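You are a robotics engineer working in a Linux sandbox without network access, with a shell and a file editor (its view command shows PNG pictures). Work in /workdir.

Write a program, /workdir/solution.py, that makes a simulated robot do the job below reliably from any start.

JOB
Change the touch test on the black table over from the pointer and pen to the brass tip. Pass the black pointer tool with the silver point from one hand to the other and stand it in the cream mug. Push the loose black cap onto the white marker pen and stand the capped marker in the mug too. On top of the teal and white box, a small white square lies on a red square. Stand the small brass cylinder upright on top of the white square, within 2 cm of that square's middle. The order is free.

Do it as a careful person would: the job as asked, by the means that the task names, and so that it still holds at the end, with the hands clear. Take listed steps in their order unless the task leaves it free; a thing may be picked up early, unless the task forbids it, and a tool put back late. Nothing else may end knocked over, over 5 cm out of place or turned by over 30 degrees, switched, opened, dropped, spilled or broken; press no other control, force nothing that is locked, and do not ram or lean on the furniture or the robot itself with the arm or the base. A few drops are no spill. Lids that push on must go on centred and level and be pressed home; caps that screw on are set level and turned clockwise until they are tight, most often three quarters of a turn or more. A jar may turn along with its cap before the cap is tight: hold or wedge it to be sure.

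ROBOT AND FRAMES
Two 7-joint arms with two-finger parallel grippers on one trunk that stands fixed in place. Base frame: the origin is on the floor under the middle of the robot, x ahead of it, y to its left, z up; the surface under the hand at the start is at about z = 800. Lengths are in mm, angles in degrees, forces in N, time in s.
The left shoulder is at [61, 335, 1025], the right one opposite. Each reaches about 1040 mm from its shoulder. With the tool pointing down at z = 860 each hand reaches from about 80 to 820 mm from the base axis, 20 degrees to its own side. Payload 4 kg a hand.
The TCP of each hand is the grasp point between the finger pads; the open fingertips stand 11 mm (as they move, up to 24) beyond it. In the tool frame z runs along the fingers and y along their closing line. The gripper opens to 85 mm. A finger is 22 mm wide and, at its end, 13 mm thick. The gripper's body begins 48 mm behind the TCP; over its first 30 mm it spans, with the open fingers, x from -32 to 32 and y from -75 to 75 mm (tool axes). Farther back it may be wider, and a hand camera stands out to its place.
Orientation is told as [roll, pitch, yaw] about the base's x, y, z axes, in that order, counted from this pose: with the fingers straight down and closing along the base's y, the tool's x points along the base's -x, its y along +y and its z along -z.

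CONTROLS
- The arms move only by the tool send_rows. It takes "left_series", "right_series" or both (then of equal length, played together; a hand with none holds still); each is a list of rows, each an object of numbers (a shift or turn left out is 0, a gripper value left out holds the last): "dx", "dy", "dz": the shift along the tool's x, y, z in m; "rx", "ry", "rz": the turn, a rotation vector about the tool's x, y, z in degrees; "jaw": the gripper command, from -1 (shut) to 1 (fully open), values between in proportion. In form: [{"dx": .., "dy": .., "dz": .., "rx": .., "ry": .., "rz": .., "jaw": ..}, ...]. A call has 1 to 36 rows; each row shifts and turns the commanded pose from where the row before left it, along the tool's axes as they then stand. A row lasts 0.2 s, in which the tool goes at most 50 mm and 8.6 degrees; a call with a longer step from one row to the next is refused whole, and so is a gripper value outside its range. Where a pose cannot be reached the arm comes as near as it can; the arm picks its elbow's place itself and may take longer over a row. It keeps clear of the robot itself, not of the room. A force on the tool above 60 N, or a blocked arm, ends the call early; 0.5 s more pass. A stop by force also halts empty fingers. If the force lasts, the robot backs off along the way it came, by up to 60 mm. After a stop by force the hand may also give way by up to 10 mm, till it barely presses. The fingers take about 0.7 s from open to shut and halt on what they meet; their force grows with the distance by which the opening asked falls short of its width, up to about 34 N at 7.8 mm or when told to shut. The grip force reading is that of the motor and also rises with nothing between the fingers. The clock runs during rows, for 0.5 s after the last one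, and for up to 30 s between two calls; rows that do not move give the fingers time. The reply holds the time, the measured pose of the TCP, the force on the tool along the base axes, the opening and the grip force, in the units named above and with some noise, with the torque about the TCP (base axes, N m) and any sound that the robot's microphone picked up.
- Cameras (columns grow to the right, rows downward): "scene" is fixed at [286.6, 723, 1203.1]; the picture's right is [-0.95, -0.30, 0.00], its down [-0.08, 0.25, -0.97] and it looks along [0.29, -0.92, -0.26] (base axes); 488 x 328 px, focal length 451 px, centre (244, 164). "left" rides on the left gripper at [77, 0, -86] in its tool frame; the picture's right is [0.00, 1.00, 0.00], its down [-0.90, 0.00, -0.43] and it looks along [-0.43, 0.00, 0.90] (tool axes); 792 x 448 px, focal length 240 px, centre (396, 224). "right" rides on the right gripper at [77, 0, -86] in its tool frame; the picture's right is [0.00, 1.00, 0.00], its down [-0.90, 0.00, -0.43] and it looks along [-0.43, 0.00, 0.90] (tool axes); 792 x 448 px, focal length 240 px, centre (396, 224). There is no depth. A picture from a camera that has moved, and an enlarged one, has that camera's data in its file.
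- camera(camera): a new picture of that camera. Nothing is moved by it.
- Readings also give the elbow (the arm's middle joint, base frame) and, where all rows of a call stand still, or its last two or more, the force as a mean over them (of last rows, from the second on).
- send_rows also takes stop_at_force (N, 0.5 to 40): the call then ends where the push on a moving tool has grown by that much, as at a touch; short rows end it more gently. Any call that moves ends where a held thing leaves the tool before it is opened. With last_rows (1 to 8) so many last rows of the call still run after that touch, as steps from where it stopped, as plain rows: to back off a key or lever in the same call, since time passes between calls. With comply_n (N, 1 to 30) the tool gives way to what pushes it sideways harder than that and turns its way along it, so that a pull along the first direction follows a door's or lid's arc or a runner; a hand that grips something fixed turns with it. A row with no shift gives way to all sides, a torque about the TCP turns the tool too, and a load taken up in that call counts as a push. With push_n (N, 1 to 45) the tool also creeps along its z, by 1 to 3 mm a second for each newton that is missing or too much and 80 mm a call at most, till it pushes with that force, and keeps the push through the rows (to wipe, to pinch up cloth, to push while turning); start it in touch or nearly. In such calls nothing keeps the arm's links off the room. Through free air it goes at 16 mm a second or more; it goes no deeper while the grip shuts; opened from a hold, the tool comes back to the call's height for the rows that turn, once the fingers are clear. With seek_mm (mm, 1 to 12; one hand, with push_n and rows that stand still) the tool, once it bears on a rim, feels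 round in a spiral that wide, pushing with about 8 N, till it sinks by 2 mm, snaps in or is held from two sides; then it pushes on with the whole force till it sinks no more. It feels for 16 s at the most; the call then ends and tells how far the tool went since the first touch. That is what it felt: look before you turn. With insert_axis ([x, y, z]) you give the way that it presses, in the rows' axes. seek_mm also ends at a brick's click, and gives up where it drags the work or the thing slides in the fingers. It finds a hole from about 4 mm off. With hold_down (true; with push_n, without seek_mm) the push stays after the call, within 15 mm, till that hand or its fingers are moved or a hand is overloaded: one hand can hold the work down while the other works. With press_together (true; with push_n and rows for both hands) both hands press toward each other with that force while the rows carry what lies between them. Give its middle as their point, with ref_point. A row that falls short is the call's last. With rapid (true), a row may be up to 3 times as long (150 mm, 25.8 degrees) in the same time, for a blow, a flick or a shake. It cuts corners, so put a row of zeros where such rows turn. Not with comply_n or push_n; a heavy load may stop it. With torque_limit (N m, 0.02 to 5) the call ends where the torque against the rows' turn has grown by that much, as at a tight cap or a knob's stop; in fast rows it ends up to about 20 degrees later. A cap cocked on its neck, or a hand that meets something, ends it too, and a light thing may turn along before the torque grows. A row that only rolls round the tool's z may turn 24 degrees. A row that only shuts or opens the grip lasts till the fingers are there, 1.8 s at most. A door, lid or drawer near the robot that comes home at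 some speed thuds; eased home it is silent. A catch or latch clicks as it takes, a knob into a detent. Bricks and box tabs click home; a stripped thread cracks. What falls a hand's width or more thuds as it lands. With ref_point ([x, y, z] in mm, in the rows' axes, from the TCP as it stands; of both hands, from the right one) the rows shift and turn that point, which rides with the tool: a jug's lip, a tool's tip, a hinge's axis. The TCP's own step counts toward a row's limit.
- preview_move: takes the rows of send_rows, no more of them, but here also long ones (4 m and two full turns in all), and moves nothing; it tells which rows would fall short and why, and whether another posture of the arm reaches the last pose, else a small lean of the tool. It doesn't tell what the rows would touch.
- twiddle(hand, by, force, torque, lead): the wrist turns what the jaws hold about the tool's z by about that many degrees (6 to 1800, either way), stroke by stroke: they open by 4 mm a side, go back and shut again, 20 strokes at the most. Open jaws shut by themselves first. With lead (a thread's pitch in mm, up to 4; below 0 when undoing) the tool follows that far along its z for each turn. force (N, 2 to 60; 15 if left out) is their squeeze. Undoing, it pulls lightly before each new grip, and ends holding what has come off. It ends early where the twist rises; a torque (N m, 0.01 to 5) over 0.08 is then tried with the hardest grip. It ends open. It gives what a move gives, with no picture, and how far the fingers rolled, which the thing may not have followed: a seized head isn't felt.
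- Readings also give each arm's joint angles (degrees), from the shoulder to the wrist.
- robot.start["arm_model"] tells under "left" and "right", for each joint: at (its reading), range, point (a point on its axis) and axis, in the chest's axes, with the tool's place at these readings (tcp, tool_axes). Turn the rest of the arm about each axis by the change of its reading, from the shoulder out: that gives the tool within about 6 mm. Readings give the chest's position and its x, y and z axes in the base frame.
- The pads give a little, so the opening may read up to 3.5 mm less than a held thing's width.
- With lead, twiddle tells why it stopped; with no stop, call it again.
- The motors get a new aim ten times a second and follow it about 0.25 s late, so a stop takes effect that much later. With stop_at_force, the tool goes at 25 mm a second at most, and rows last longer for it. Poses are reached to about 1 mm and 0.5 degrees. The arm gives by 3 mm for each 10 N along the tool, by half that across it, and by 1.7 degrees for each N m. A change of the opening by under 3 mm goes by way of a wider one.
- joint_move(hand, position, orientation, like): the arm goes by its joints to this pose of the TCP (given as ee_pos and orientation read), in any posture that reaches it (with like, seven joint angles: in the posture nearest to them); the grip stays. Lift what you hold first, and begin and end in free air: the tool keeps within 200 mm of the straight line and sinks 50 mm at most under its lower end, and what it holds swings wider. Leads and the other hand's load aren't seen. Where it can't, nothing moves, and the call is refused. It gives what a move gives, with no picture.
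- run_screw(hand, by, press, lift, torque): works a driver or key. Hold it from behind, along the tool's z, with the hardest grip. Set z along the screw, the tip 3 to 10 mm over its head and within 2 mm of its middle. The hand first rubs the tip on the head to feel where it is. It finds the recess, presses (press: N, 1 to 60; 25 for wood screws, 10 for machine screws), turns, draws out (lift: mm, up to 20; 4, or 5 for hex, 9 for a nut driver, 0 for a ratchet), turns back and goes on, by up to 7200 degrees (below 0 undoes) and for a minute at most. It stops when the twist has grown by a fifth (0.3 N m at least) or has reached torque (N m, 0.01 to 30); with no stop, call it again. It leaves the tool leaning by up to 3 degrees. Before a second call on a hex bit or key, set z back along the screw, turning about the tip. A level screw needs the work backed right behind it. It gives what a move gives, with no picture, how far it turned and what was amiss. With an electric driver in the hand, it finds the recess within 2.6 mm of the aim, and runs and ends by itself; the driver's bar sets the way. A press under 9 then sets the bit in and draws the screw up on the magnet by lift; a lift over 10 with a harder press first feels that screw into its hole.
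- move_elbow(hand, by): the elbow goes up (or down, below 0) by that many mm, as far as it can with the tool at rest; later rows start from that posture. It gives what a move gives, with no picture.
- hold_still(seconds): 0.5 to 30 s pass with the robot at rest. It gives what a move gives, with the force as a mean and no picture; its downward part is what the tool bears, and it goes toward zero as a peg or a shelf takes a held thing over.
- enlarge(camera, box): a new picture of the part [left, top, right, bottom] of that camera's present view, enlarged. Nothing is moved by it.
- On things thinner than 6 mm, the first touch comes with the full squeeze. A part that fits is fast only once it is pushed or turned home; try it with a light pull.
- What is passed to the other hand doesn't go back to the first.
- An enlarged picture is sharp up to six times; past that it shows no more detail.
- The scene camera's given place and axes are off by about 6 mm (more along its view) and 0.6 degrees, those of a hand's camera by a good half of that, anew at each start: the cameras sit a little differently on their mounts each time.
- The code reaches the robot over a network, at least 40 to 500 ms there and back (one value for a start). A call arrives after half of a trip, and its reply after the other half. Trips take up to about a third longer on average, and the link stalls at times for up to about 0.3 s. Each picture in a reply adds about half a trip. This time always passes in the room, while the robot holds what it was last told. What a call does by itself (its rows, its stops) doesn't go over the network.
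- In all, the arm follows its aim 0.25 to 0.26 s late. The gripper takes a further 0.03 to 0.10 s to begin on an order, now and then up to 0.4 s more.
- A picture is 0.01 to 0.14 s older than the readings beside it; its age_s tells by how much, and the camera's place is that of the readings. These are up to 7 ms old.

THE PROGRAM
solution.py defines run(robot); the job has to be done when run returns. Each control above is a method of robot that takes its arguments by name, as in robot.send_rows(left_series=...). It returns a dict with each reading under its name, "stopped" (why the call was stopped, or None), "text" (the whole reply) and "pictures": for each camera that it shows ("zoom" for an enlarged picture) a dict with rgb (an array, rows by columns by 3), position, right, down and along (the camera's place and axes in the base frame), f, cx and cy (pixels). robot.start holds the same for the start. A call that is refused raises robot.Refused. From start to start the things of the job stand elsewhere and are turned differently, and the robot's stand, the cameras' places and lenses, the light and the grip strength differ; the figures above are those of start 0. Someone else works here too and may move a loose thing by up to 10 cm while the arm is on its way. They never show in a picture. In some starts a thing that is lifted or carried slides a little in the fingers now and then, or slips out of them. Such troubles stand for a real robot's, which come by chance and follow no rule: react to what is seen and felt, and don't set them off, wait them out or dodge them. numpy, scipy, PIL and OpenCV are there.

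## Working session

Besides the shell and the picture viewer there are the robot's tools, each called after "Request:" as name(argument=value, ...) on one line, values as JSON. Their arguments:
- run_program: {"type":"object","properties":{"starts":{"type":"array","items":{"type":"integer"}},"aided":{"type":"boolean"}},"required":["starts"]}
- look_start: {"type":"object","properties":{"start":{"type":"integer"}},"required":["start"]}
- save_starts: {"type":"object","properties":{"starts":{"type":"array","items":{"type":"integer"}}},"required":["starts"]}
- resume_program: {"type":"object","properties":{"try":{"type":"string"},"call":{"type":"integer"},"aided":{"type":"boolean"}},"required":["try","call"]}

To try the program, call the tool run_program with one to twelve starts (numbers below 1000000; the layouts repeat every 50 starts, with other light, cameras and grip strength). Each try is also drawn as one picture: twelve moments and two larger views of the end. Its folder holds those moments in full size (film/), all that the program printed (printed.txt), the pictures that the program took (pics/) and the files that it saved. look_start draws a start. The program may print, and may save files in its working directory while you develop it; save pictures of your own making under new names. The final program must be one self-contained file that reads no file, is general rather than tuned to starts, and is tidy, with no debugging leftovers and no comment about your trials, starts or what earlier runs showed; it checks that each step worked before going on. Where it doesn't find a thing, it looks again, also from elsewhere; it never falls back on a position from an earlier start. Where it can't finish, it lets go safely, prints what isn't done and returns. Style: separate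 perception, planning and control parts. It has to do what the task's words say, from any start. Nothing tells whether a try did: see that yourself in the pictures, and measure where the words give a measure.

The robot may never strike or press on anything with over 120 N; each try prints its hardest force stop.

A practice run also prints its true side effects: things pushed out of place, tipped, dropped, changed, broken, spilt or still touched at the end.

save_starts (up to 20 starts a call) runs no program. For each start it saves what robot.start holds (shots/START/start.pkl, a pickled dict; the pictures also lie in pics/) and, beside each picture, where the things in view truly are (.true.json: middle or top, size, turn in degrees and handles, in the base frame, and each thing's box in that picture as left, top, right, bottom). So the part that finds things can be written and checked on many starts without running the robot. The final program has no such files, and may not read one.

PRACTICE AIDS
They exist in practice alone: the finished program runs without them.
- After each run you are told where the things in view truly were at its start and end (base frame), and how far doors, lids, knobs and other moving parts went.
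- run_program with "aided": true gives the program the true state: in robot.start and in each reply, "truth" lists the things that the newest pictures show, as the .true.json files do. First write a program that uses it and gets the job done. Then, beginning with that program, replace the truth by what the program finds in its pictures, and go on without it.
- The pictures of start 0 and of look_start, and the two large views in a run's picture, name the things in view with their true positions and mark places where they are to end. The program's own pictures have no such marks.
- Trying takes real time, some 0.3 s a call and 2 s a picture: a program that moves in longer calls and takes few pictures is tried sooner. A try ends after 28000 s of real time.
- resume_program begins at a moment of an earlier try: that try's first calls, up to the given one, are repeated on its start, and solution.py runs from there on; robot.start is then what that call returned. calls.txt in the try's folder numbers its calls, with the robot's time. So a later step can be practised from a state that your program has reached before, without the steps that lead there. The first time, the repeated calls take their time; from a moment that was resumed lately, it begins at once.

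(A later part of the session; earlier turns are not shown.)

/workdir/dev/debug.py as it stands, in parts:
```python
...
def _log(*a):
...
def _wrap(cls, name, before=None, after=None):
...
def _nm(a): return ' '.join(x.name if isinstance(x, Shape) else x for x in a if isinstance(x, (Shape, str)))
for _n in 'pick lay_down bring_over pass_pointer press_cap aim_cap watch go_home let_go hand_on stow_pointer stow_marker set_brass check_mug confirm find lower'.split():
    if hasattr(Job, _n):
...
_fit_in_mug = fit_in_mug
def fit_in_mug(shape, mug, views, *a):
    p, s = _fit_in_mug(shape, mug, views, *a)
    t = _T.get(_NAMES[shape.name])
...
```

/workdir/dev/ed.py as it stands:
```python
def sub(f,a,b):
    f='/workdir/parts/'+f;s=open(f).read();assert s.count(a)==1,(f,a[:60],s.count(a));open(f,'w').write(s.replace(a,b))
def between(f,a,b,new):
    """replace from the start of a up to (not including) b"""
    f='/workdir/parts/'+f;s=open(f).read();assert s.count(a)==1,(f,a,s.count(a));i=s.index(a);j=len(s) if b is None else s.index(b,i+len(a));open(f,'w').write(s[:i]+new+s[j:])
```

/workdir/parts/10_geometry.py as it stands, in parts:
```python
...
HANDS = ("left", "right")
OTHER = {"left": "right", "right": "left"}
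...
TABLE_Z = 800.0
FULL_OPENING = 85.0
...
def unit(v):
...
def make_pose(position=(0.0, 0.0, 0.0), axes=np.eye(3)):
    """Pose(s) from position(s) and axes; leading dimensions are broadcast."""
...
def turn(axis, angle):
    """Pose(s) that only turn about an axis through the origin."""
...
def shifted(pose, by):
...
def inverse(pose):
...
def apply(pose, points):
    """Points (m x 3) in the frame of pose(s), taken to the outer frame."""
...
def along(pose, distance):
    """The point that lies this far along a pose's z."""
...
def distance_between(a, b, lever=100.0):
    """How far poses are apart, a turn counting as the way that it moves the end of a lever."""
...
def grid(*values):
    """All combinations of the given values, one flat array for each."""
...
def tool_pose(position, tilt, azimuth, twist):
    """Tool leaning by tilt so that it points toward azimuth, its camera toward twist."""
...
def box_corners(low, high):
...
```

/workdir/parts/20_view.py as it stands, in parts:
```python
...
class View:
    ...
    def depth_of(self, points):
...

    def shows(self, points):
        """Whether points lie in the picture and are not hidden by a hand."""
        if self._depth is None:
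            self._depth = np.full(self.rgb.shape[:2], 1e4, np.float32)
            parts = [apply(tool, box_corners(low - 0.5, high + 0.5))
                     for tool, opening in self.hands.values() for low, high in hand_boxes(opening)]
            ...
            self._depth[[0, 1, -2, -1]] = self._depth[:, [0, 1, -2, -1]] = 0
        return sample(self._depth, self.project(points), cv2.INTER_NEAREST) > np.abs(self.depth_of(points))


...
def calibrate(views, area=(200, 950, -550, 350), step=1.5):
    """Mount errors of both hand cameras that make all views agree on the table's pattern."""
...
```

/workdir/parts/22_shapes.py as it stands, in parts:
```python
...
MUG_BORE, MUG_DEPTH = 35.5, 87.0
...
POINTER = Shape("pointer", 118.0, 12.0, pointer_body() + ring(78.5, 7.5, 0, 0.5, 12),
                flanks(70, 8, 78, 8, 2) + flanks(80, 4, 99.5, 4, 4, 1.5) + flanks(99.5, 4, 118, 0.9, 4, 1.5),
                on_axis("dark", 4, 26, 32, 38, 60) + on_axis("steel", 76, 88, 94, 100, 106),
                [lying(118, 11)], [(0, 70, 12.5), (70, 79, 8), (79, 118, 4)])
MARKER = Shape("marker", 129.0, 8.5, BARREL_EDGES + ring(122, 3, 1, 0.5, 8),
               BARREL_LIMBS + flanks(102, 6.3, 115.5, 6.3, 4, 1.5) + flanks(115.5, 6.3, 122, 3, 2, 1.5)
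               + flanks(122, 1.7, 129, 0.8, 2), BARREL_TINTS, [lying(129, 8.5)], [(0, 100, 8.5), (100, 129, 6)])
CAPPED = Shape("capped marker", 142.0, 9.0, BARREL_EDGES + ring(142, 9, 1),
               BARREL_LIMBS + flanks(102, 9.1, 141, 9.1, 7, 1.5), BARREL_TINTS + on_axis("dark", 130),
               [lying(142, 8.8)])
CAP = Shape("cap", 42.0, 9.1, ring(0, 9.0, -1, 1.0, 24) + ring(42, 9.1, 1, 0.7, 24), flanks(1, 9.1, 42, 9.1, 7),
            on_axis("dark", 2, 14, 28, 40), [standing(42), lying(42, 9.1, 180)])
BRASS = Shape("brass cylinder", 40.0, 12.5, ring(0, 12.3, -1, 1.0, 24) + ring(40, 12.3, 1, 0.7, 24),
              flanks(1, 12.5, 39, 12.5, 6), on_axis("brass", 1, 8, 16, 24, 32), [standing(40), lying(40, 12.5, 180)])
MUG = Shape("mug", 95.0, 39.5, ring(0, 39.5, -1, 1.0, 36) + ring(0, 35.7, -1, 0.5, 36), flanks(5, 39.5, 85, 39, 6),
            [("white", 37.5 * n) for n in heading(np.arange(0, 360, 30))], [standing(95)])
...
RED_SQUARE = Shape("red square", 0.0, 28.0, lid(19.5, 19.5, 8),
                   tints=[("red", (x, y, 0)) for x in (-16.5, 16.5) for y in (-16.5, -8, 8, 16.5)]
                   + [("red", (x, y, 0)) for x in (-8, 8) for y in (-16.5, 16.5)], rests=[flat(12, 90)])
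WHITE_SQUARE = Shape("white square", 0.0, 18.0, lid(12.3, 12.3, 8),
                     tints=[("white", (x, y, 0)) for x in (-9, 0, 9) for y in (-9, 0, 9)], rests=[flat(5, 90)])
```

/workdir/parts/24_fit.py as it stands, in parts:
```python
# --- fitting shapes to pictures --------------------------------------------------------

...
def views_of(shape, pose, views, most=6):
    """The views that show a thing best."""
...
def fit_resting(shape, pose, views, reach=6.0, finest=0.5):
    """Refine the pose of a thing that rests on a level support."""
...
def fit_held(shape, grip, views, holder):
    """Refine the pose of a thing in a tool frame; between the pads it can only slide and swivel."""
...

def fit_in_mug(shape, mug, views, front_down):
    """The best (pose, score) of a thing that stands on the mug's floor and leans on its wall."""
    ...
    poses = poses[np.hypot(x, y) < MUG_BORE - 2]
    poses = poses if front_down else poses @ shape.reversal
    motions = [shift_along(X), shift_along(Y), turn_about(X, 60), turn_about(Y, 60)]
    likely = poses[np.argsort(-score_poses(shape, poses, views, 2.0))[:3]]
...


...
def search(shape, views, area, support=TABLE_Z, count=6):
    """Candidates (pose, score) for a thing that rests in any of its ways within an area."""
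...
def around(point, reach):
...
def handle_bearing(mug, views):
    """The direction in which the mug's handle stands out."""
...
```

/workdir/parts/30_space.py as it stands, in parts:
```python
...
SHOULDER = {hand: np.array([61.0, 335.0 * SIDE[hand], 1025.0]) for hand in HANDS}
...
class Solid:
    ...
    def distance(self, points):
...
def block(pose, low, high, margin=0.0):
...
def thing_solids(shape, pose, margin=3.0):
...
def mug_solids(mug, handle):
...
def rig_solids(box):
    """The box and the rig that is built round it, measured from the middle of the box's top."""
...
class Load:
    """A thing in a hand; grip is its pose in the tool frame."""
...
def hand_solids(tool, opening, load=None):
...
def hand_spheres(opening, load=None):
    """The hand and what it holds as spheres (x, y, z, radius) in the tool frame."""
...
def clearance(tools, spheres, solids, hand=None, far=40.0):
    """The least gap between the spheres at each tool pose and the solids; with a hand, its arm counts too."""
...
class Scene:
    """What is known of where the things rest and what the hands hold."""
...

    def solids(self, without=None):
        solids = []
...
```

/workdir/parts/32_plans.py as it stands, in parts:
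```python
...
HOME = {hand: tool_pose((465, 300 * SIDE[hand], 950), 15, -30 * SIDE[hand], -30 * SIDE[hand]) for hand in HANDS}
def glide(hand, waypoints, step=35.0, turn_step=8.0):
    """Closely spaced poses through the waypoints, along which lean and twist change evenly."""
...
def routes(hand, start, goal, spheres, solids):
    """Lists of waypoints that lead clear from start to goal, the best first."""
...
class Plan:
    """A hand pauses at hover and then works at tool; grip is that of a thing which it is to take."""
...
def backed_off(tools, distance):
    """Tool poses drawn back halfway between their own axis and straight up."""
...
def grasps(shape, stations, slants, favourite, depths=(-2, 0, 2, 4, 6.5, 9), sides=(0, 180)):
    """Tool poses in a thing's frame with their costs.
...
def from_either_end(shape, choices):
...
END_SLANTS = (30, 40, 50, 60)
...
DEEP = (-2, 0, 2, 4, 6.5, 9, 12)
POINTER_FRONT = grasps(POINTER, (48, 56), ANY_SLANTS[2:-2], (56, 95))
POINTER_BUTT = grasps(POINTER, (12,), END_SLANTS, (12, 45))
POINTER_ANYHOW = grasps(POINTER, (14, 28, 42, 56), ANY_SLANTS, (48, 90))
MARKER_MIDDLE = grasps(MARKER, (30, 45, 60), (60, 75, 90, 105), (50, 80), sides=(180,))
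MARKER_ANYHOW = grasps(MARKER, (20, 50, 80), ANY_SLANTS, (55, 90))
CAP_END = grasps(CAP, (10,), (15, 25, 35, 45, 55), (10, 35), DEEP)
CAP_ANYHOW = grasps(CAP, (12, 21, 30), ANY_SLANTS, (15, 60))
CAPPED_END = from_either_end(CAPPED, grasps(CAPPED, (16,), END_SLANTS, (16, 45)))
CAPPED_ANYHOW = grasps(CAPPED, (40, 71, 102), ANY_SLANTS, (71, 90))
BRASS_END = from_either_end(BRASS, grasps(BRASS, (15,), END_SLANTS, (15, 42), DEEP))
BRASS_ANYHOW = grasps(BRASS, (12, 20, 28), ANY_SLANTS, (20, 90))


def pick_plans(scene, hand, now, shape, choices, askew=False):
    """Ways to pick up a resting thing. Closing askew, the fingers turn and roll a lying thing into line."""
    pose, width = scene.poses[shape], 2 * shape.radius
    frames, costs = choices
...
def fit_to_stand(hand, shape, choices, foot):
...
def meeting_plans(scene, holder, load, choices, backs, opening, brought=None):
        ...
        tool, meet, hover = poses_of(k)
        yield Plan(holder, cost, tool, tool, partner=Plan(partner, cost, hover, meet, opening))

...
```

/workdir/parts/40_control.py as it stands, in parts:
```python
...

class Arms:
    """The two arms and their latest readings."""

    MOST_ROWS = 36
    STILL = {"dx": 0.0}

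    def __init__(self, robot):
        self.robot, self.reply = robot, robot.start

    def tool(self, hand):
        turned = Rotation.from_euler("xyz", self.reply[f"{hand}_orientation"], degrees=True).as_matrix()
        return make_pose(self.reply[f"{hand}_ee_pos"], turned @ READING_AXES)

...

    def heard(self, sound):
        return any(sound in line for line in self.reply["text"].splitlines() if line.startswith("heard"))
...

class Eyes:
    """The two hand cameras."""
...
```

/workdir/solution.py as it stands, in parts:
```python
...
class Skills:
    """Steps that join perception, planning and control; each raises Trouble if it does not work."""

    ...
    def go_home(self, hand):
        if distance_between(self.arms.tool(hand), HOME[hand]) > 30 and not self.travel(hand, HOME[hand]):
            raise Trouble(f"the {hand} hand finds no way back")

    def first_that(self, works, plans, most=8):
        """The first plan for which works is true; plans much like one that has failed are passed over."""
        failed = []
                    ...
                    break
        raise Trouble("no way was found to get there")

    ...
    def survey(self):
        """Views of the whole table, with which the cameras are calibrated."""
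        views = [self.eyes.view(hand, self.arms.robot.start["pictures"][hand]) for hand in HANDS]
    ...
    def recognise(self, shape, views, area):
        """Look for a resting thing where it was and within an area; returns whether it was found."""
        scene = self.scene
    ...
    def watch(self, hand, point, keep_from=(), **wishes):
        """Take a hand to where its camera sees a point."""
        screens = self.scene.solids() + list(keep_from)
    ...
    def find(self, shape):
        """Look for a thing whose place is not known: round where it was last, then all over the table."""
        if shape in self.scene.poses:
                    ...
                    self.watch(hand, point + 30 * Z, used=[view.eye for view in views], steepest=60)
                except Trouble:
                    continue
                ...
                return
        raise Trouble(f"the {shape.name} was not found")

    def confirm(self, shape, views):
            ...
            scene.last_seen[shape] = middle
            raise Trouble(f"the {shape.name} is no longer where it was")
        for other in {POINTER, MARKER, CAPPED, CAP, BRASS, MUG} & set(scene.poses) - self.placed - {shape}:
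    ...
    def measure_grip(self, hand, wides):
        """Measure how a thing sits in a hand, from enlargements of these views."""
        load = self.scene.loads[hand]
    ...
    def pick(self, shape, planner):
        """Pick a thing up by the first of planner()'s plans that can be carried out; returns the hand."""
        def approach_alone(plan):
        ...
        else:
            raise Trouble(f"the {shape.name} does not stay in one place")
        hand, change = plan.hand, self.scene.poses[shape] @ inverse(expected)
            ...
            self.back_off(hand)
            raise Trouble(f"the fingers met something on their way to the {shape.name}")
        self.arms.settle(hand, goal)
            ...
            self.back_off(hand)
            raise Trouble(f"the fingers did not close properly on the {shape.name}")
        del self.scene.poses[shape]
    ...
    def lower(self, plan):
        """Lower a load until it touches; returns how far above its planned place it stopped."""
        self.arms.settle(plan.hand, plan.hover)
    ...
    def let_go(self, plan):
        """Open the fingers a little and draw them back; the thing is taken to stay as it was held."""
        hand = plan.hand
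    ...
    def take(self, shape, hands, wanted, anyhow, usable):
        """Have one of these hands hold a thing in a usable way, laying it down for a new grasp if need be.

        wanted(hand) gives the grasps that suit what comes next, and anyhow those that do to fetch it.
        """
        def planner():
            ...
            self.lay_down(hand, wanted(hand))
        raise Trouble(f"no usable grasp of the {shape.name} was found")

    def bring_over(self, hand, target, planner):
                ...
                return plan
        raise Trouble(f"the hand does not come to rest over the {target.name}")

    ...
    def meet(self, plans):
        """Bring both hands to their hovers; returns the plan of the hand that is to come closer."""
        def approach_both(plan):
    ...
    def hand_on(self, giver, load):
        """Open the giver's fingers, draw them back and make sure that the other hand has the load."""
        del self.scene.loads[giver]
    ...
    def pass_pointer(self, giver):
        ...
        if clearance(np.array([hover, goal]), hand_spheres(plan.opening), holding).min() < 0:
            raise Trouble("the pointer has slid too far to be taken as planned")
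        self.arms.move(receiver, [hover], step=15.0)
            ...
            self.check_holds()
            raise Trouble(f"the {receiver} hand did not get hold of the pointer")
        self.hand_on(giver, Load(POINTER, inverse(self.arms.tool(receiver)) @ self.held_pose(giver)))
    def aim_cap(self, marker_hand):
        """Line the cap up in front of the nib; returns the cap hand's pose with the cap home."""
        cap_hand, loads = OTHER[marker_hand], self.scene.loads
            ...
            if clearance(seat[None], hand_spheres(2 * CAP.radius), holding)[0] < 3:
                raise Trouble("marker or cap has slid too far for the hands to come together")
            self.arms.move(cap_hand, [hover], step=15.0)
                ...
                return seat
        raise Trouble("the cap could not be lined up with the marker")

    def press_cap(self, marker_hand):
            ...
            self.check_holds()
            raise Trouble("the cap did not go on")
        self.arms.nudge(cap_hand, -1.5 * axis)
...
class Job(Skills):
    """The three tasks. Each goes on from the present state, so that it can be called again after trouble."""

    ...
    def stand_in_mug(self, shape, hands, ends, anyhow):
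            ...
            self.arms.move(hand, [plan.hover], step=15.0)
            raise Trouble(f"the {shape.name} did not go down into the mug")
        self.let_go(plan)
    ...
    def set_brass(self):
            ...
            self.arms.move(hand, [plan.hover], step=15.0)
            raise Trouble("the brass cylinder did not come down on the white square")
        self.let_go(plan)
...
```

```bash
cd /workdir/dev; python3 - <<'E'
from ed import *
F='40_control.py'
between(F,'class Arms:','    def tool(self','''class Arms:
    """The two arms: their latest readings and the poses that they were last told to go to."""

    MOST_ROWS = 36
    STILL = {"dx": 0.0}

    def __init__(self, robot):
        self.robot, self.reply = robot, robot.start
        self.aims = {hand: self.tool(hand) for hand in HANDS}
        self.sounds = ""

''')
between(F,'    def heard(','class Eyes','''    def send(self, paths, opening=None, pause=1, **options):
        """Take one or both hands through poses and pause for some rows; returns why they stopped early, or None."""
        series = {hand: rows_along(np.array([self.aims[hand], *path])) for hand, path in paths.items()}
        if opening is not None:
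            for rows in series.values():
                rows[0]["jaw"] = jaw_for(opening)
        length = max(map(len, series.values())) + pause
        for start in range(0, length, self.MOST_ROWS):
            part = {f"{hand}_series": (rows + [self.STILL] * length)[:length][start:start + self.MOST_ROWS]
                    for hand, rows in series.items()}
            self.reply = self.robot.send_rows(**part, **options)
            self.sounds += "".join(line for line in self.reply["text"].splitlines() if line.startswith("heard"))
            if self.reply["stopped"]:
                break
        for hand, path in paths.items():
            arrived = not self.reply["stopped"] and distance_between(self.tool(hand), path[-1]) < 15
            self.aims[hand] = path[-1] if arrived else self.tool(hand)
        return self.reply["stopped"]

    def path(self, hand, waypoints, step=35.0):
        return glide(hand, [self.aims[hand], *waypoints], step)[1:]

    def can_follow(self, hand, waypoints):
        poses = glide(hand, [self.aims[hand], *waypoints], 60.0, 15.0)
        poses = poses[np.unique(np.linspace(0, len(poses) - 1, self.MOST_ROWS + 1).round().astype(int))]
        try:
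            return "fall short" not in self.robot.preview_move(**{f"{hand}_series": rows_along(poses)})["text"]
        except self.robot.Refused:
            return False

    def move(self, hand, waypoints, opening=None, step=15.0):
        stopped = self.send({hand: self.path(hand, waypoints, step)}, opening)
        if stopped or distance_between(self.tool(hand), waypoints[-1]) > 25:
            raise Trouble(f"the {hand} hand did not get through: {stopped or 'it fell short'}")

    def settle(self, hand, goal):
        """Take out what is left between the hand and its goal."""
        for _ in range(2):
            if distance_between(self.tool(hand), goal, lever=40.0) > 1.5:
                self.aims[hand] = self.tool(hand)
                self.move(hand, [goal])

    def feel(self, hand, goal, force, gently=0.0):
        """Go slowly and straight to a goal, most slowly for the last mm; returns whether something was met."""
        way = goal[:3, 3] - self.aims[hand][:3, 3]
        almost = shifted(goal, -unit(way) * min(gently, np.linalg.norm(way)))
        path = [*self.path(hand, [almost], 5.0), *glide(hand, [almost, goal], 1.6)[1:]]
        return bool(self.send({hand: path}, stop_at_force=force))

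    def nudge(self, hand, by):
        self.send({hand: [shifted(self.aims[hand], by)]}, pause=3)

    def set_opening(self, hand, opening):
        self.send({hand: [self.aims[hand]]}, opening)

    def wait(self):
        self.reply = self.robot.hold_still(seconds=0.8)


''')
sub('20_view.py','''    def shows(self, points):
        """Whether points lie in the picture and are not hidden by a hand."""''','''    def shows(self, points):
        """Whether points lie in the picture, neither hidden by a hand nor seen close against one."""''')
sub('20_view.py','cv2.INTER_NEAREST) > np.abs(self.depth_of(points))','cv2.INTER_NEAREST) > np.abs(self.depth_of(points)) + 25')
sub('20_view.py','box_corners(low - 0.5, high + 0.5)','box_corners(low - 0.8, high + 0.8)')
sub('24_fit.py','''def fit_in_mug(shape, mug, views, front_down):''','''def fit_in_mug(shape, mug, views):''')
sub('24_fit.py','''    poses = poses if front_down else poses @ shape.reversal
''','''    poses = np.concatenate([poses, poses @ shape.reversal])
''')
E
cat > ../parts/50_skills.py <<'E'
# --- skills: moving about, keeping track of things, picking, putting and meeting ------

WORK_AREA = (280, 1020, -480, 300)
WHOLE_TABLE = (220, 1100, -800, 420)
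BOX_AREA = (500, 900, 50, 450)
SURVEY = [{"left": tool_pose((400, 170, 1040), 0, 0, -90), "right": tool_pose((400, -200, 1040), 0, 0, 90)},
          {"left": tool_pose((420, 110, 1020), 20, -20, 0), "right": tool_pose((420, -220, 1020), 20, 10, 0)},
          {"left": tool_pose((600, 40, 1020), 35, -25, -10), "right": tool_pose((620, -230, 1020), 35, 10, 0)}]
LEAST_SCORE = {POINTER: 0.28, MARKER: 0.28, CAPPED: 0.28, CAP: 0.38, BRASS: 0.32, MUG: 0.36,
               BOX: 0.45, RED_SQUARE: 0.26, WHITE_SQUARE: 0.28}
EXPECTED_BONUS = 0.08
LEAST_HELD_SCORE = 0.2
LOOSE_THINGS = (MUG, MARKER, CAPPED, POINTER, BRASS, CAP)


def outline_points(shape, pose):
    return np.vstack([apply(pose, shape.points), along(pose, shape.length)])


def spots_over(area, counts):
    """Middles of the cells into which an area of the table is cut."""
    x, y = grid(*[np.linspace(low, high, 2 * count + 1)[1::2] for low, high, count in zip(area[::2], area[1::2], counts)])
    return np.column_stack([x, y, np.full(len(x), TABLE_Z)])


def best_fit(fits):
    return max(fits, key=lambda fit: fit[1], default=(None, 0.0))


class Skills:
    """Steps that join perception, planning and control; each raises Trouble if it does not work."""

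    def __init__(self, robot):
        self.arms = Arms(robot)
        self.eyes = Eyes(self.arms)
        self.scene = Scene()
        self.placed = set()
        self.first_hand = {}

    # Moving about

    def body(self, hand, opening=None):
        return hand_spheres(max(self.arms.opening(hand), opening or 0.0), self.scene.loads.get(hand))

    def arm_solids(self, hand):
        return arm_solids(hand, self.arms.tool(hand), self.arms.opening(hand), self.scene.loads.get(hand),
                          self.arms.elbow(hand))

    def route(self, hand, goal, others, onward=(), opening=None):
        """Waypoints that lead past the other solids to a goal from which the hand can go onward, or None."""
        ways = routes(hand, self.arms.tool(hand), goal, self.body(hand, opening), self.scene.solids() + others)
        return next((way[1:] for way in ways[:3] if self.arms.can_follow(hand, [*way[1:], *onward])), None)

    def follow(self, hand, waypoints, opening=None):
        loaded = hand in self.scene.loads
        self.arms.move(hand, waypoints, None if loaded else opening, step=30.0 if loaded else 45.0)
        self.check_holds()

    def travel(self, hand, goal, onward=(), opening=None):
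        """Take a hand to a goal; returns whether there was a way."""
        waypoints = self.route(hand, goal, self.arm_solids(OTHER[hand]), onward, opening)
        if waypoints:
            self.follow(hand, waypoints, opening)
        return bool(waypoints)

    def go_home(self, hand):
        for rise in (0, 60, 120, 0, 60):
            goal = shifted(HOME[hand], rise * Z)
            if distance_between(self.arms.tool(hand), goal) < 30 or self.travel(hand, goal):
                return
            self.arms.feel(hand, backed_off(self.arms.tool(hand), 35), 10.0)
        raise Trouble(f"the {hand} hand finds no way back")

    def first_that(self, works, plans, most=8):
        """The first plan for which works is true; plans much like one that has failed are passed over."""
        failed = []
        for plan in plans:
            if all(other.hand != plan.hand or distance_between(other.tool, plan.tool) > 25 for other in failed):
                if works(plan):
                    return plan
                failed.append(plan)
                if len(failed) == most:
                    break
        raise Trouble("no way was found to get there")

    def approach(self, plan):
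        """Take a hand to a plan's hover, with the other hand out of its way; returns whether there was a way."""
        hand, opening = plan.hand, None if plan.hand in self.scene.loads else plan.opening
        room = clearance(np.array([plan.hover, plan.tool]), self.body(hand, plan.opening), self.arm_solids(OTHER[hand]), hand)
        if room.min() > 25 and self.travel(hand, plan.hover, [plan.tool], opening):
            return True
        self.go_home(OTHER[hand])
        return self.travel(hand, plan.hover, [plan.tool], opening)

    def back_off(self, hand, distance=60.0):
        self.arms.move(hand, [backed_off(self.arms.tool(hand), distance)], step=20.0)

    def note_losses(self):
        """Forget loads that are no longer between the fingers; returns their shapes."""
        lost = []
        for hand, load in list(self.scene.loads.items()):
            if self.arms.opening(hand) < 2 * load.shape.radius - 5.5 or "left the tool" in str(self.arms.reply.get("stopped")):
                self.arms.wait()
            if self.arms.opening(hand) < 3:
                del self.scene.loads[hand]
                self.scene.last_seen[load.shape] = np.append(self.arms.tool(hand)[:2, 3], TABLE_Z)
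                lost.append(load.shape)
        return lost

    def check_holds(self):
        for shape in self.note_losses():
            raise Trouble(f"the {shape.name} slipped out of the fingers")

    def grips(self, hand, shape):
        return -5.5 < self.arms.opening(hand) - 2 * shape.radius < 4

    # Keeping track of things

    def survey(self):
        """Views of the whole table, with which the cameras are calibrated."""
        views = [self.eyes.view(hand, self.arms.robot.start["pictures"][hand]) for hand in HANDS]
        for poses in SURVEY:
            if self.arms.send({hand: self.arms.path(hand, [poses[hand]], 45.0) for hand in HANDS}):
                break
            views += [self.eyes.wide(hand) for hand in HANDS]
        self.eyes.mount_errors = calibrate(views)
        return views

    def is_explained(self, shape, fit, views):
        """Whether something else that is known accounts for a find."""
        middle = shape.middle(fit[0])
        for other, pose in self.scene.poses.items():
            if other is not shape and any(solid.distance(middle) < 0 for solid in self.scene.solids_of(other)):
                if other in self.placed or other not in LOOSE_THINGS:
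                    return True
                if fit_resting(other, pose, views, 3.0, 1.0)[1] - LEAST_SCORE[other] > fit[1] - LEAST_SCORE[shape] - 0.1:
                    return True
        return False

    def candidates(self, shape, views, area):
        """Fits (pose, score) of a thing on whatever it may rest on."""
        poses = self.scene.poses
        if shape is BOX:
            return [(pose @ turn(Z, 180 * (pose[0, 0] < 0)), score) for pose, score in search(BOX, views, area, count=3)]
        if shape is WHITE_SQUARE:
            red, score = best_fit(search(RED_SQUARE, views, area, poses[BOX][2, 3], 3))
            return search(shape, views, around(red[:3, 3], 12), red[2, 3], 2) if score > LEAST_SCORE[RED_SQUARE] else []
        found = search(shape, views, area)
        for support, reach in ((BOX, (-111, 111, -165, 165)), (WHITE_SQUARE, (-15, 15, -15, 15))):
            if shape in self.scene.last_seen and support in poses:
                found += search(shape, views, np.repeat(poses[support][:2, 3], 2) + reach, poses[support][2, 3], 2)
        return [fit for fit in found if fit[1] >= LEAST_SCORE[shape] and not self.is_explained(shape, fit, views)]

    def recognise(self, shape, views, area):
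        """Look for a resting thing where it was and within an area; returns whether it was found."""
        scene = self.scene
        found = self.candidates(shape, views, area)
        if shape in scene.poses:
            pose, score = fit_resting(shape, scene.poses[shape], views)
            found.append((pose, score + EXPECTED_BONUS))
        pose, score = best_fit(found)
        if score < LEAST_SCORE[shape]:
            return False
        moved = shape not in scene.poses or distance_between(pose, scene.poses[shape]) > 10
        scene.poses[shape] = fit_resting(shape, pose, views, reach=1.5, finest=0.3)[0]
        scene.last_seen.pop(shape, None)
        if shape is MUG and moved:
            scene.handle = handle_bearing(scene.poses[MUG], views)
        return True

    def look(self, hand, shape, pose):
        wide = self.eyes.wide(hand)
        return [wide] + self.eyes.close(wide, outline_points(shape, pose))

    def watch(self, hand, point, keep_from=(), **wishes):
        """Take a hand to where its camera sees a point."""
        screens = self.scene.solids() + list(keep_from)
        solids = screens + self.arm_solids(OTHER[hand])
        opening = None if hand in self.scene.loads else FULL_OPENING
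        plans = look_plans(hand, self.arms.tool(hand), point, self.body(hand, opening), solids,
                           screens if keep_from else solids, **wishes)
        self.first_that(lambda plan: self.travel(hand, plan.tool, opening=opening), plans)

    def peer_at(self, point, **wishes):
        """Have the best placed hand look at a point, with the other one out of the way; returns that hand."""
        hand = min(HANDS, key=lambda h: np.linalg.norm(point - SHOULDER[h]) + 400 * (h in self.scene.loads))
        self.go_home(OTHER[hand])
        self.watch(hand, point, **wishes)
        return hand

    def find(self, shape):
        """Look for a thing whose place is not known: round where it was last, then all over the table."""
        if shape in self.scene.poses:
            return
        area = BOX_AREA if shape in (BOX, WHITE_SQUARE) else WORK_AREA
        rounds = [(spots_over(area, (2, 2)), area), (spots_over(WHOLE_TABLE, (2, 3)), WHOLE_TABLE)]
        if shape in self.scene.last_seen:
            last = self.scene.last_seen[shape]
            rounds = [([last], around(last, 200)), ([last], area)] + rounds
        views = []
        for points, region in rounds:
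            for point in points:
                try:
                    hand = self.peer_at(point + 30 * Z, used=[view.eye for view in views], steepest=60)
                except Trouble:
                    self.check_holds()
                    continue
                views.append(self.eyes.wide(hand))
            if views and self.recognise(shape, views, region):
                return
        raise Trouble(f"the {shape.name} was not found")

    def confirm(self, shape, views):
        """Make sure that a thing is where these views show it, and follow neighbours that have been moved."""
        scene = self.scene
        middle = shape.middle(scene.poses[shape])
        if not self.recognise(shape, views, around(middle, 40 if shape is WHITE_SQUARE else 120)):
            del scene.poses[shape]
            scene.last_seen[shape] = middle
            raise Trouble(f"the {shape.name} is no longer where it was")
        for other in LOOSE_THINGS:
            if other is shape or other in self.placed or other not in scene.poses:
                continue
            pose = scene.poses[other]
            if np.linalg.norm(other.middle(pose) - middle) < 260 and views_of(other, pose, views):
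                if fit_resting(other, pose, views, 3.0, 1.0)[1] + EXPECTED_BONUS < LEAST_SCORE[other]:
                    self.recognise(other, views, around(other.middle(pose), 120))

    def measure_grip(self, hand, wides):
        """Measure how a thing sits in a hand, from enlargements of these views."""
        load = self.scene.loads[hand]
        points = outline_points(load.shape, self.arms.tool(hand) @ load.grip)
        views = [view for wide in wides for view in self.eyes.close(wide, points)]
        grip, score = fit_held(load.shape, load.grip, views, hand) if views else (load.grip, 0.0)
        if score > LEAST_HELD_SCORE:
            load.grip = grip

    # Picking and putting

    def pick(self, shape, planner):
        """Pick a thing up by the first of planner()'s plans that can be carried out; returns the hand."""
        def approach_alone(plan):
            self.set_aside(plan.hand)
            self.go_home(OTHER[plan.hand])
            return self.approach(plan)

        for _ in range(4):
            self.find(shape)
            plan, expected = self.first_that(approach_alone, planner()), self.scene.poses[shape]
            self.confirm(shape, self.look(plan.hand, shape, expected))
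            if distance_between(self.scene.poses[shape], expected) < 12:
                break
        else:
            raise Trouble(f"the {shape.name} does not stay in one place")
        hand, goal = plan.hand, self.scene.poses[shape] @ inverse(expected) @ plan.tool
        self.arms.move(hand, [backed_off(goal, 45)])
        self.arms.settle(hand, backed_off(goal, 45))
        if self.arms.feel(hand, goal, 5.0) and distance_between(self.arms.tool(hand), goal) > 4:
            self.back_off(hand)
            raise Trouble(f"the fingers met something on their way to the {shape.name}")
        self.arms.settle(hand, goal)
        self.arms.set_opening(hand, 0.0)
        self.first_hand.setdefault(shape, hand)
        if not self.grips(hand, shape):
            self.arms.set_opening(hand, plan.opening)
            self.back_off(hand)
            raise Trouble(f"the fingers did not close properly on the {shape.name}")
        del self.scene.poses[shape]
        self.scene.loads[hand] = Load(shape, plan.grip)
        self.arms.move(hand, [shifted(goal, 10 * Z), backed_off(shifted(goal, 10 * Z), 40)])
        self.check_holds()
        return hand

    def lower(self, plan):
        """Lower a load until it touches; returns how far above its planned place it stopped."""
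        self.arms.settle(plan.hand, plan.hover)
        self.arms.feel(plan.hand, shifted(plan.tool, -12 * Z), 3.0, gently=20.0)
        self.check_holds()
        return self.arms.tool(plan.hand)[2, 3] - plan.tool[2, 3]

    def let_go(self, plan):
        """Open the fingers a little and draw them back; the thing is taken to stay as it was held."""
        hand = plan.hand
        load = self.scene.loads.pop(hand)
        self.scene.poses[load.shape] = self.arms.tool(hand) @ load.grip
        self.arms.set_opening(hand, plan.opening)
        self.back_off(hand)

    def lay_down(self, hand, taker, choices):
        """Lay a held thing on a free part of the table, where the taker can pick it up in one of the chosen ways."""
        load = self.scene.loads[hand]
        self.measure_grip(hand, [self.eyes.wide(hand)])
        goals, costs = table_goals(self.scene, taker, load, choices)
        plan = self.first_that(self.approach, put_plans(self.scene, hand, self.arms.tool(hand), load, goals, costs, 35))
        self.lower(plan)
        self.let_go(plan)
        place = load.shape.middle(self.scene.poses.pop(load.shape))
        self.scene.last_seen[load.shape] = place
        self.recognise(load.shape, [self.eyes.wide(hand)], around(place, 80))

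    def set_aside(self, hand):
        if hand in self.scene.loads:
            self.lay_down(hand, hand, ANYHOW[self.scene.loads[hand].shape])

    def take(self, shape, hands, wanted, usable, helpers=()):
        """Have one of these hands hold a thing in a usable way, laying it down for a new grasp if need be.

        wanted(hand) gives the grasps that suit what comes next; helpers may fetch what is out of reach.
        """
        def plans(takers, choices, extra=0.0):
            for hand in takers:
                frames, costs = choices(hand)
                yield pick_plans(self.scene, hand, self.arms.tool(hand), shape, (frames, costs + extra), askew=True)

        def planner():
            yield from heapq.merge(*plans(hands, wanted), *plans(hands, lambda _: ANYHOW[shape], REGRASP_COST),
                                   key=lambda plan: plan.cost)
            yield from heapq.merge(*plans(helpers, lambda _: ANYHOW[shape]), key=lambda plan: plan.cost)

        for _ in range(3):
            hand = self.scene.holder(shape) or self.pick(shape, planner)
            if hand in hands and usable(hand, self.scene.loads[hand]):
                return hand
            hands = [hand] if hand in hands else hands
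            self.lay_down(hand, hands[0], wanted(hands[0]))
        raise Trouble(f"no usable grasp of the {shape.name} was found")

    def bring_over(self, hand, target, planner):
        """Carry a load to its hover over a target and have the other hand check both; returns the plan."""
        watcher, load = OTHER[hand], self.scene.loads[hand]
        self.find(target)
        plan, watched_at = self.first_that(self.approach, planner()), None
        for _ in range(4):
            if watched_at is None or distance_between(self.arms.tool(watcher), watched_at) > 10:
                busy = [solid for tool in (plan.hover, plan.tool) for solid in arm_solids(hand, tool, plan.opening)]
                self.watch(watcher, load.shape.middle(plan.hover @ load.grip), busy, facing=plan.tool[:3, 1])
                watched_at = self.arms.tool(watcher)
            wides = [self.eyes.wide(h) for h in HANDS]
            self.measure_grip(hand, wides)
            points = outline_points(target, self.scene.poses[target])
            self.confirm(target, [view for wide in wides for view in self.eyes.close(wide, points, 120.0)] or wides)
            before = self.arms.tool(hand)
            plan = self.first_that(self.approach, planner())
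            if distance_between(plan.hover, before) < 30:
                return plan
        raise Trouble(f"the hand does not come to rest over the {target.name}")

    # Working with both hands

    def meet(self, plans):
        """Bring both hands to their hovers; returns the plan of the hand that is to come closer."""
        def approach_both(plan):
            holder, partner, load = plan.hand, plan.partner, self.scene.loads[plan.hand]
            if clearance(plan.tool[None], self.body(holder), self.arm_solids(partner.hand), holder)[0] < 10:
                self.go_home(partner.hand)
            first = self.route(holder, plan.tool, self.arm_solids(partner.hand), [plan.tool @ make_pose(-70 * Z)])
            waiting = arm_solids(holder, plan.tool, self.arms.opening(holder), load)
            if not (first and self.route(partner.hand, partner.hover, waiting, [partner.tool], partner.opening)):
                return False
            self.follow(holder, first)
            return self.travel(partner.hand, partner.hover, [partner.tool], partner.opening)

        return self.first_that(approach_both, plans).partner

    def held_pose(self, hand):
        return self.arms.tool(hand) @ self.scene.loads[hand].grip

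    def hand_on(self, giver, load):
        """Open the giver's fingers, draw them back and make sure that the other hand has the load."""
        del self.scene.loads[giver]
        self.scene.loads[OTHER[giver]] = load
        self.arms.set_opening(giver, 2 * load.shape.radius + 18)
        self.arms.move(giver, [self.arms.tool(giver) @ make_pose(-70 * Z)])
        self.check_holds()

    def take_over_pointer(self, giver):
        """Close the other hand on the held pointer; returns its load."""
        receiver = OTHER[giver]
        plan = self.meet(handover_plans(self.scene, giver, self.scene.loads[giver]))
        expected = plan.tool @ plan.grip
        self.measure_grip(giver, [self.eyes.wide(hand) for hand in HANDS])
        change = self.held_pose(giver) @ inverse(expected)
        hover, goal = change @ plan.hover, change @ plan.tool
        holding = hand_solids(self.arms.tool(giver), self.arms.opening(giver))
        if clearance(np.array([hover, goal]), hand_spheres(plan.opening), holding).min() < 0:
            raise Trouble("the pointer has slid too far to be taken as planned")
        self.arms.move(receiver, [hover])
        self.arms.settle(receiver, hover)
        if not self.arms.feel(receiver, goal, 4.0):
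            self.arms.settle(receiver, goal)
            self.arms.set_opening(receiver, 0.0)
        if not (self.grips(giver, POINTER) and self.grips(receiver, POINTER)):
            self.arms.set_opening(receiver, plan.opening)
            self.arms.move(receiver, [hover])
            raise Trouble(f"the {receiver} hand did not get hold of the pointer")
        return Load(POINTER, inverse(self.arms.tool(receiver)) @ self.held_pose(giver))

    def aim_cap(self, marker_hand):
        """Line the cap up in front of the nib; returns the cap hand's pose with the cap home."""
        cap_hand, loads = OTHER[marker_hand], self.scene.loads
        self.meet(capping_plans(self.scene, marker_hand, loads[marker_hand], loads[cap_hand]))
        for _ in range(4):
            wides = {hand: self.eyes.wide(hand) for hand in HANDS}
            self.measure_grip(marker_hand, [wides[marker_hand]])
            self.measure_grip(cap_hand, wides.values())
            marker, now = self.held_pose(marker_hand), self.arms.tool(cap_hand)
            seats = marker @ seated(np.arange(0, 360, 0.5)) @ inverse(loads[cap_hand].grip)
            seat = seats[np.argmin(distance_between(seats, now, lever=1000.0))]
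            hover = shifted(seat, CAP_STANDOFF * marker[:3, 2])
            holding = hand_solids(self.arms.tool(marker_hand), self.arms.opening(marker_hand))
            if clearance(seat[None], hand_spheres(2 * CAP.radius), holding)[0] < 0:
                raise Trouble("marker or cap has slid too far for the hands to come together")
            self.arms.move(cap_hand, [hover])
            self.arms.settle(cap_hand, hover)
            self.check_holds()
            if distance_between(hover, now) < 8:
                return seat
        raise Trouble("the cap could not be lined up with the marker")

    def press_cap(self, marker_hand):
        """Push the cap home and try it with a light pull; returns the cap hand's load."""
        cap_hand, arms = OTHER[marker_hand], self.arms
        seat, axis = self.aim_cap(marker_hand), self.held_pose(marker_hand)[:3, 2]
        arms.nudge(cap_hand, np.zeros(3))
        unloaded = arms.force(cap_hand) - arms.force(marker_hand)

        def push():
            return (arms.force(cap_hand) - arms.force(marker_hand) - unloaded) @ axis / 2

        def gap():
            return (arms.tool(cap_hand) - seat)[:3, 3] @ axis

        arms.sounds = ""
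        arms.feel(cap_hand, shifted(seat, 3 * axis), 9.0)
        fast = False
        if gap() < 18:
            for _ in range(20):
                if push() > 30 or gap() < -18 or "snap" in arms.sounds:
                    break
                arms.nudge(cap_hand, -2.0 * axis)
                self.check_holds()
            trial = 3.0 if "snap" in arms.sounds else 8.0
            for _ in range(10):
                arms.nudge(cap_hand, axis * max(push() / 4, 1.2))
                fast = push() < -trial
                if fast:
                    break
        if not fast:
            arms.move(cap_hand, [shifted(seat, CAP_STANDOFF * axis)], step=10.0)
            raise Trouble("the cap did not go on")
        arms.nudge(cap_hand, -1.5 * axis)
        self.check_holds()
        return Load(CAPPED, self.scene.loads[cap_hand].grip @ inverse(seated(0.0)))


E
cat > ../parts/60_job.py <<'E'
# ======================================================================================
# The job
# ======================================================================================

LEAST_IN_MUG_SCORE = 0.2
SQUARE_TOLERANCE = 12.0
ROUNDS, TRIES = 3, 5


def exists(plans, limit=9.0):
    return any(plan.cost < limit for plan in itertools.islice(plans, 1))


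class Job(Skills):
    """The three tasks. Each goes on from the present state, so that it can be called again after trouble."""

    def __init__(self, robot):
        super().__init__(robot)
        self.receiver = None
        self.capped = False
        self.blocked_spots = []

    def take_stock(self):
        views = self.survey()
        if self.recognise(BOX, views, BOX_AREA):
            self.recognise(WHITE_SQUARE, views, around(self.scene.poses[BOX][:3, 3], 150))
        for shape in (MUG, MARKER, POINTER, BRASS, CAP):
            self.recognise(shape, views, WORK_AREA)
        self.find(BOX)

    def free_hands(self, *needed):
        for hand, load in list(self.scene.loads.items()):
            if load.shape not in needed:
                self.set_aside(hand)

    # The mug

    def mug_floor(self):
        self.find(MUG)
        return along(self.scene.poses[MUG], MUG_DEPTH)

    def mug_plans(self, hand, load):
        goals, costs = mug_goals(self.scene, load, self.blocked_spots)
        return put_plans(self.scene, hand, self.arms.tool(hand), load, goals, costs, MUG_DEPTH + 35)

    def check_mug(self, *shapes):
        """Look into the mug and note which of these things stand in it."""
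        hand = self.peer_at(self.mug_floor() + (MUG_DEPTH + 40) * Z, facing=Z)
        wide = self.eyes.wide(hand)
        self.confirm(MUG, [wide])
        mug = self.scene.poses[MUG]
        views = self.eyes.close(wide, outline_points(MUG, mug), 50.0) or [wide]
        for shape in shapes:
            pose, score = fit_in_mug(shape, mug, views)
            if score > LEAST_IN_MUG_SCORE:
                self.scene.poses[shape] = pose
                self.scene.last_seen.pop(shape, None)
                self.placed.add(shape)
            else:
                self.scene.poses.pop(shape, None)
                self.scene.last_seen.setdefault(shape, self.mug_floor())
                self.placed.discard(shape)

    def stand_in_mug(self, shape, hands, ends, helpers=()):
        floor = self.mug_floor()
        if np.linalg.norm(self.scene.last_seen.get(shape, np.inf) - floor) < 150:
            self.check_mug(shape)
            if shape in self.placed:
                return
        hand = self.take(shape, hands, lambda h: fit_to_stand(h, shape, ends, floor),
                         lambda h, load: exists(self.mug_plans(h, load)), helpers)
        load = self.scene.loads[hand]
        plan = self.bring_over(hand, MUG, lambda: self.mug_plans(hand, load))
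        short = self.lower(plan)
        foot = along(self.held_pose(hand), shape.length * (load.grip[2, 2] > 0))
        self.recognise(MUG, [self.eyes.wide(OTHER[hand])], around(self.mug_floor(), 120))
        if short > 12 or np.linalg.norm((foot - self.mug_floor())[:2]) > MUG_BORE:
            self.blocked_spots.append(foot)
            self.arms.move(hand, [plan.hover])
            raise Trouble(f"the {shape.name} did not go down into the mug")
        self.let_go(plan)
        self.blocked_spots.clear()
        self.check_mug(shape)

    def stow_pointer(self):
        self.free_hands(POINTER)
        self.mug_floor()
        if self.receiver is None:
            hands = [self.first_hand[POINTER]] if POINTER in self.first_hand else HANDS
            giver = self.take(POINTER, hands, lambda _: POINTER_FRONT,
                              lambda hand, load: exists(handover_plans(self.scene, hand, load)))
            load = self.take_over_pointer(giver)
            self.receiver = OTHER[giver]
            self.hand_on(giver, load)
        self.stand_in_mug(POINTER, [self.receiver], POINTER_BUTT)

    def stow_marker(self):
        self.free_hands(MARKER, CAP, CAPPED)
        if not self.capped:
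            on_marker = (seated(0.0) @ CAP_END[0], CAP_END[1])
            cap_ends = (CAP_END[0], fit_to_stand("right", CAPPED, on_marker, self.mug_floor())[1])
            self.take(CAP, ["right"], lambda _: cap_ends, lambda _, load: load.grip[2, 2] > 0.1, ["left"])
            cap = self.scene.loads["right"]
            self.take(MARKER, ["left"], lambda _: MARKER_MIDDLE,
                      lambda hand, load: exists(capping_plans(self.scene, hand, load, cap)), ["right"])
            if self.scene.holder(CAP) is None:
                return
            load = self.press_cap("left")
            self.capped = True
            self.hand_on("left", load)
        self.stand_in_mug(CAPPED, HANDS, CAPPED_END)

    # The white square

    def square_plans(self, hand, load):
        return put_plans(self.scene, hand, self.arms.tool(hand), load, *square_goals(self.scene, load), 35)

    def brass_is_set(self):
        if BRASS not in self.scene.poses:
            return False
        brass, square = self.scene.poses[BRASS], self.scene.poses[WHITE_SQUARE]
        offset = BRASS.middle(brass) - square[:3, 3] - BRASS.length / 2 * Z
        return abs(brass[2, 2]) > 0.95 and abs(offset[2]) < 3 and np.linalg.norm(offset) < SQUARE_TOLERANCE

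    def check_square(self):
        """Look whether the brass cylinder stands on the white square."""
        square = self.scene.poses[WHITE_SQUARE][:3, 3]
        self.scene.poses[BRASS] = make_pose(square) @ BRASS.rests[0].pose
        self.placed.discard(BRASS)
        hand = self.peer_at(square + 20 * Z, steepest=60)
        self.confirm(BRASS, self.look(hand, BRASS, self.scene.poses[BRASS]))
        if self.brass_is_set():
            self.placed.add(BRASS)

    def set_brass(self):
        self.free_hands(BRASS)
        self.find(WHITE_SQUARE)
        if self.scene.holder(BRASS) is None:
            self.find(BRASS)
        if not self.brass_is_set():
            square = self.scene.poses[WHITE_SQUARE][:3, 3]
            hand = self.take(BRASS, HANDS, lambda h: fit_to_stand(h, BRASS, BRASS_END, square),
                             lambda h, load: exists(self.square_plans(h, load)))
            plan = self.bring_over(hand, WHITE_SQUARE, lambda: self.square_plans(hand, self.scene.loads[hand]))
            if abs(self.lower(plan)) > 8:
                self.arms.move(hand, [plan.hover])
                raise Trouble("the brass cylinder did not come down on the white square")
            self.let_go(plan)
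        self.check_square()

    # The whole

    def attempt(self, step, *arguments):
        try:
            step(*arguments)
        except (Trouble, self.arms.robot.Refused) as trouble:
            self.note_losses()
            print("Trouble:", trouble)

    def release(self, hand):
        """Set down whatever a hand still holds, if need be right where the hand is."""
        self.attempt(self.set_aside, hand)
        if self.scene.loads.pop(hand, None):
            tool = self.arms.tool(hand)
            self.arms.feel(hand, shifted(tool, (TABLE_Z - tool[2, 3]) * Z), 3.0)
            self.arms.set_opening(hand, self.arms.opening(hand) + 20)
            self.back_off(hand)

    def do(self):
        tasks = {POINTER: (self.stow_pointer, "the pointer is not passed over and standing in the mug"),
                 CAPPED: (self.stow_marker, "the marker is not capped and standing in the mug"),
                 BRASS: (self.set_brass, "the brass cylinder is not standing on the white square")}
        self.attempt(self.take_stock)
        for _ in range(ROUNDS if BOX in self.scene.poses else 0):
            for shape, (task, _) in tasks.items():
                for _ in range(TRIES):
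                    if shape not in self.placed:
                        self.attempt(task)
            if self.placed == set(tasks):
                break
        for hand in HANDS:
            self.attempt(self.release, hand)
        for hand in HANDS:
            self.attempt(self.go_home, hand)
        missing = [report for shape, (_, report) in tasks.items() if shape not in self.placed]
        print("Not done: " + "; ".join(missing) if missing else "Done.")


def run(robot):
    Job(robot).do()
E
python3 - <<'E'
from ed import *
between('30_space.py','    def solids(self, without',None,'''    def solids_of(self, shape):
        pose = self.poses[shape]
        if shape is BOX:
            return rig_solids(pose)
        if shape is MUG:
            return mug_solids(pose, self.handle)
        if shape is WHITE_SQUARE:
            return [block(pose, (-20, -20, -17), (20, 20, 0), 3.0)]
        return thing_solids(shape, pose)

    def solids(self, without=None):
        return [solid for shape in self.poses if shape is not without for solid in self.solids_of(shape)]


''')
F='32_plans.py'
between(F,'POINTER_FRONT =','\n\ndef pick_plans','''POINTER_FRONT = grasps(POINTER, (48, 56), ANY_SLANTS[2:-2], (56, 95))
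POINTER_BUTT = grasps(POINTER, (12,), END_SLANTS, (12, 45))
MARKER_MIDDLE = grasps(MARKER, (30, 45, 60), (60, 75, 90, 105), (50, 80), sides=(180,))
CAP_END = grasps(CAP, (10,), (15, 25, 35, 45, 55), (10, 35), DEEP)
CAPPED_END = from_either_end(CAPPED, grasps(CAPPED, (16,), END_SLANTS, (16, 45)))
BRASS_END = from_either_end(BRASS, grasps(BRASS, (15,), END_SLANTS, (15, 42), DEEP))
ANYHOW = {POINTER: grasps(POINTER, (14, 28, 42, 56), ANY_SLANTS, (42, 90)),
          MARKER: grasps(MARKER, (20, 50, 80), ANY_SLANTS, (55, 90)),
          CAPPED: grasps(CAPPED, (40, 71, 102), ANY_SLANTS, (71, 90)),
          CAP: grasps(CAP, (12, 21, 30), ANY_SLANTS, (15, 75)),
          BRASS: grasps(BRASS, (12, 20, 28), ANY_SLANTS, (20, 90))}
REGRASP_COST = 2.5
''')
sub(F,'partner=Plan(partner, cost, hover, meet, opening))','partner=Plan(partner, cost, hover, meet, opening, inverse(meet) @ tool @ load.grip))')
E
sed -i 's/ pass_pointer / take_over_pointer check_square /; s/def fit_in_mug(shape, mug, views, \*a)/def fit_in_mug(shape, mug, views)/; s/_fit_in_mug(shape, mug, views, \*a)/_fit_in_mug(shape, mug, views)/' debug.py
cat >> debug.py <<'E'
_wrap(Arms, 'nudge', after=lambda s, r, *a: _log('   keys', {k: v for k, v in s.reply.items() if 'force' in k}) if not getattr(s, '_k', 0) and not setattr(s, '_k', 1) else 0)
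E
cat > lg.sh <<'E'
#!/bin/bash
# compact log: lg.sh run [all]
f=$(ls -d /workdir/runs/$1*)
for d in $f; do echo "== $d"; if [ -z "$2" ]; then grep -v '     send\|     hold' $d/log.txt | grep -v '\] watch\|\] let_go\|\] lower' | sed 's/array//g; s/  */ /g' | cut -c1-210; else sed 's/array//g; s/  */ /g' $d/log.txt| cut -c1-220; fi; done
E
chmod +x lg.sh; ./build.sh
```

```text
1989 solution.py
```

Request:
run_program(starts=[11], aided=true)

```text
start 11: the program ran to its end; ended at 841 s after 628 calls; force stops 0; side effects: none; picture: runs/009_start11/film.png
truly, at the start (base frame, mm): black pointer tool middle [559.0, -100.0, 811.0], turned 108.0 degrees; mug middle [716.0, -131.0, 847.0], turned -108.0 degrees; white marker pen middle [622.0, -136.0, 808.0], turned -2.0 degrees; brass test cylinder middle [771.0, -32.0, 820.0], turned 96.0 degrees; white square middle [690.0, 190.0, 894.0], turned 0.0 degrees; black marker cap middle [499.0, -180.0, 821.0], turned 0.0 degrees; lamp head middle [698.0, 285.0, 1375.0], turned to 0.0 degrees (shut -25.0, open 25.0)
truly, at the end (base frame, mm): black pointer tool middle [736.0, -119.0, 865.0], turned -172.0 degrees; mug middle [717.0, -131.0, 847.0], turned -108.0 degrees; white marker pen middle [722.0, -92.0, 872.0], turned -89.0 degrees; brass test cylinder middle [771.0, -32.0, 820.0], turned 96.0 degrees; white square middle [690.0, 190.0, 894.0], turned 0.0 degrees; red test square middle [690.0, 190.0, 886.0], turned 0.0 degrees; teal and white box middle [703.0, 217.0, 840.0], turned -1.0 degrees; lamp swivel foot middle [708.0, 428.0, 890.0], turned to 0.0 degrees (shut -60.0, open 60.0); lower lamp arm middle [648.0, 513.0, 1084.0], turned to 0.0 degrees (shut -20.0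, open 20.0); black marker cap middle [721.0, -82.0, 928.0], turned 4.0 degrees; upper lamp arm middle [643.0, 519.0, 1245.0], turned to 0.0 degrees (shut -25.0, open 25.0); camera lead middle [878.0, 189.0, 1028.0]
truly, parts that move: lamp head turns from -25 (shut) to 25 (open) degrees: 0 at the start, 0 to 0 on the way, 0 at the end; lower lamp arm turns from -20 (shut) to 20 (open) degrees: 0 at the start, 0 to 0 on the way, 0 at the end; lamp swivel foot turns from -60 (shut) to 60 (open) degrees: 0 at the start, 0 to 0 on the way, 0 at the end; upper lamp arm turns from -25 (shut) to 25 (open) degrees: 0 at the start, 0 to 0 on the way, 0 at the end
Trouble: the fingers did not close properly on the marker
Trouble: the fingers did not close properly on the marker
Trouble: the marker slipped out of the fingers
Trouble: the cap did not go on
Trouble: marker or cap has slid too far for the hands to come together
Trouble: no way was found to get there
Trouble: no way was found to get there
Trouble: no way was found to get there
Trouble: no way was found to get there
Trouble: no way was found to get there
Trouble: the cap did not go on
Trouble: the cap did not go on
Trouble: the cap did not go on
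Trouble: the cap could not be lined up with the marker
Trouble: the cap did not go on
Trouble: no way was found to get there
Trouble: no way was found to get there
Trouble: no way was found to get there
Trouble: no way was found to get there
Trouble: no way was found to get there
Trouble: the cap did not go on
Trouble: the cap did not go on
Trouble: the brass cylinder is no longer where it was
Trouble: the brass cylinder is no longer where it was
Trouble: the brass cylinder is no longer where it was
Trouble: the brass cylinder is no longer where it was
Trouble: the brass cylinder is no longer where it was
Not done: the brass cylinder is not standing on the white square
placed 2 calls 628 cpu 161
```

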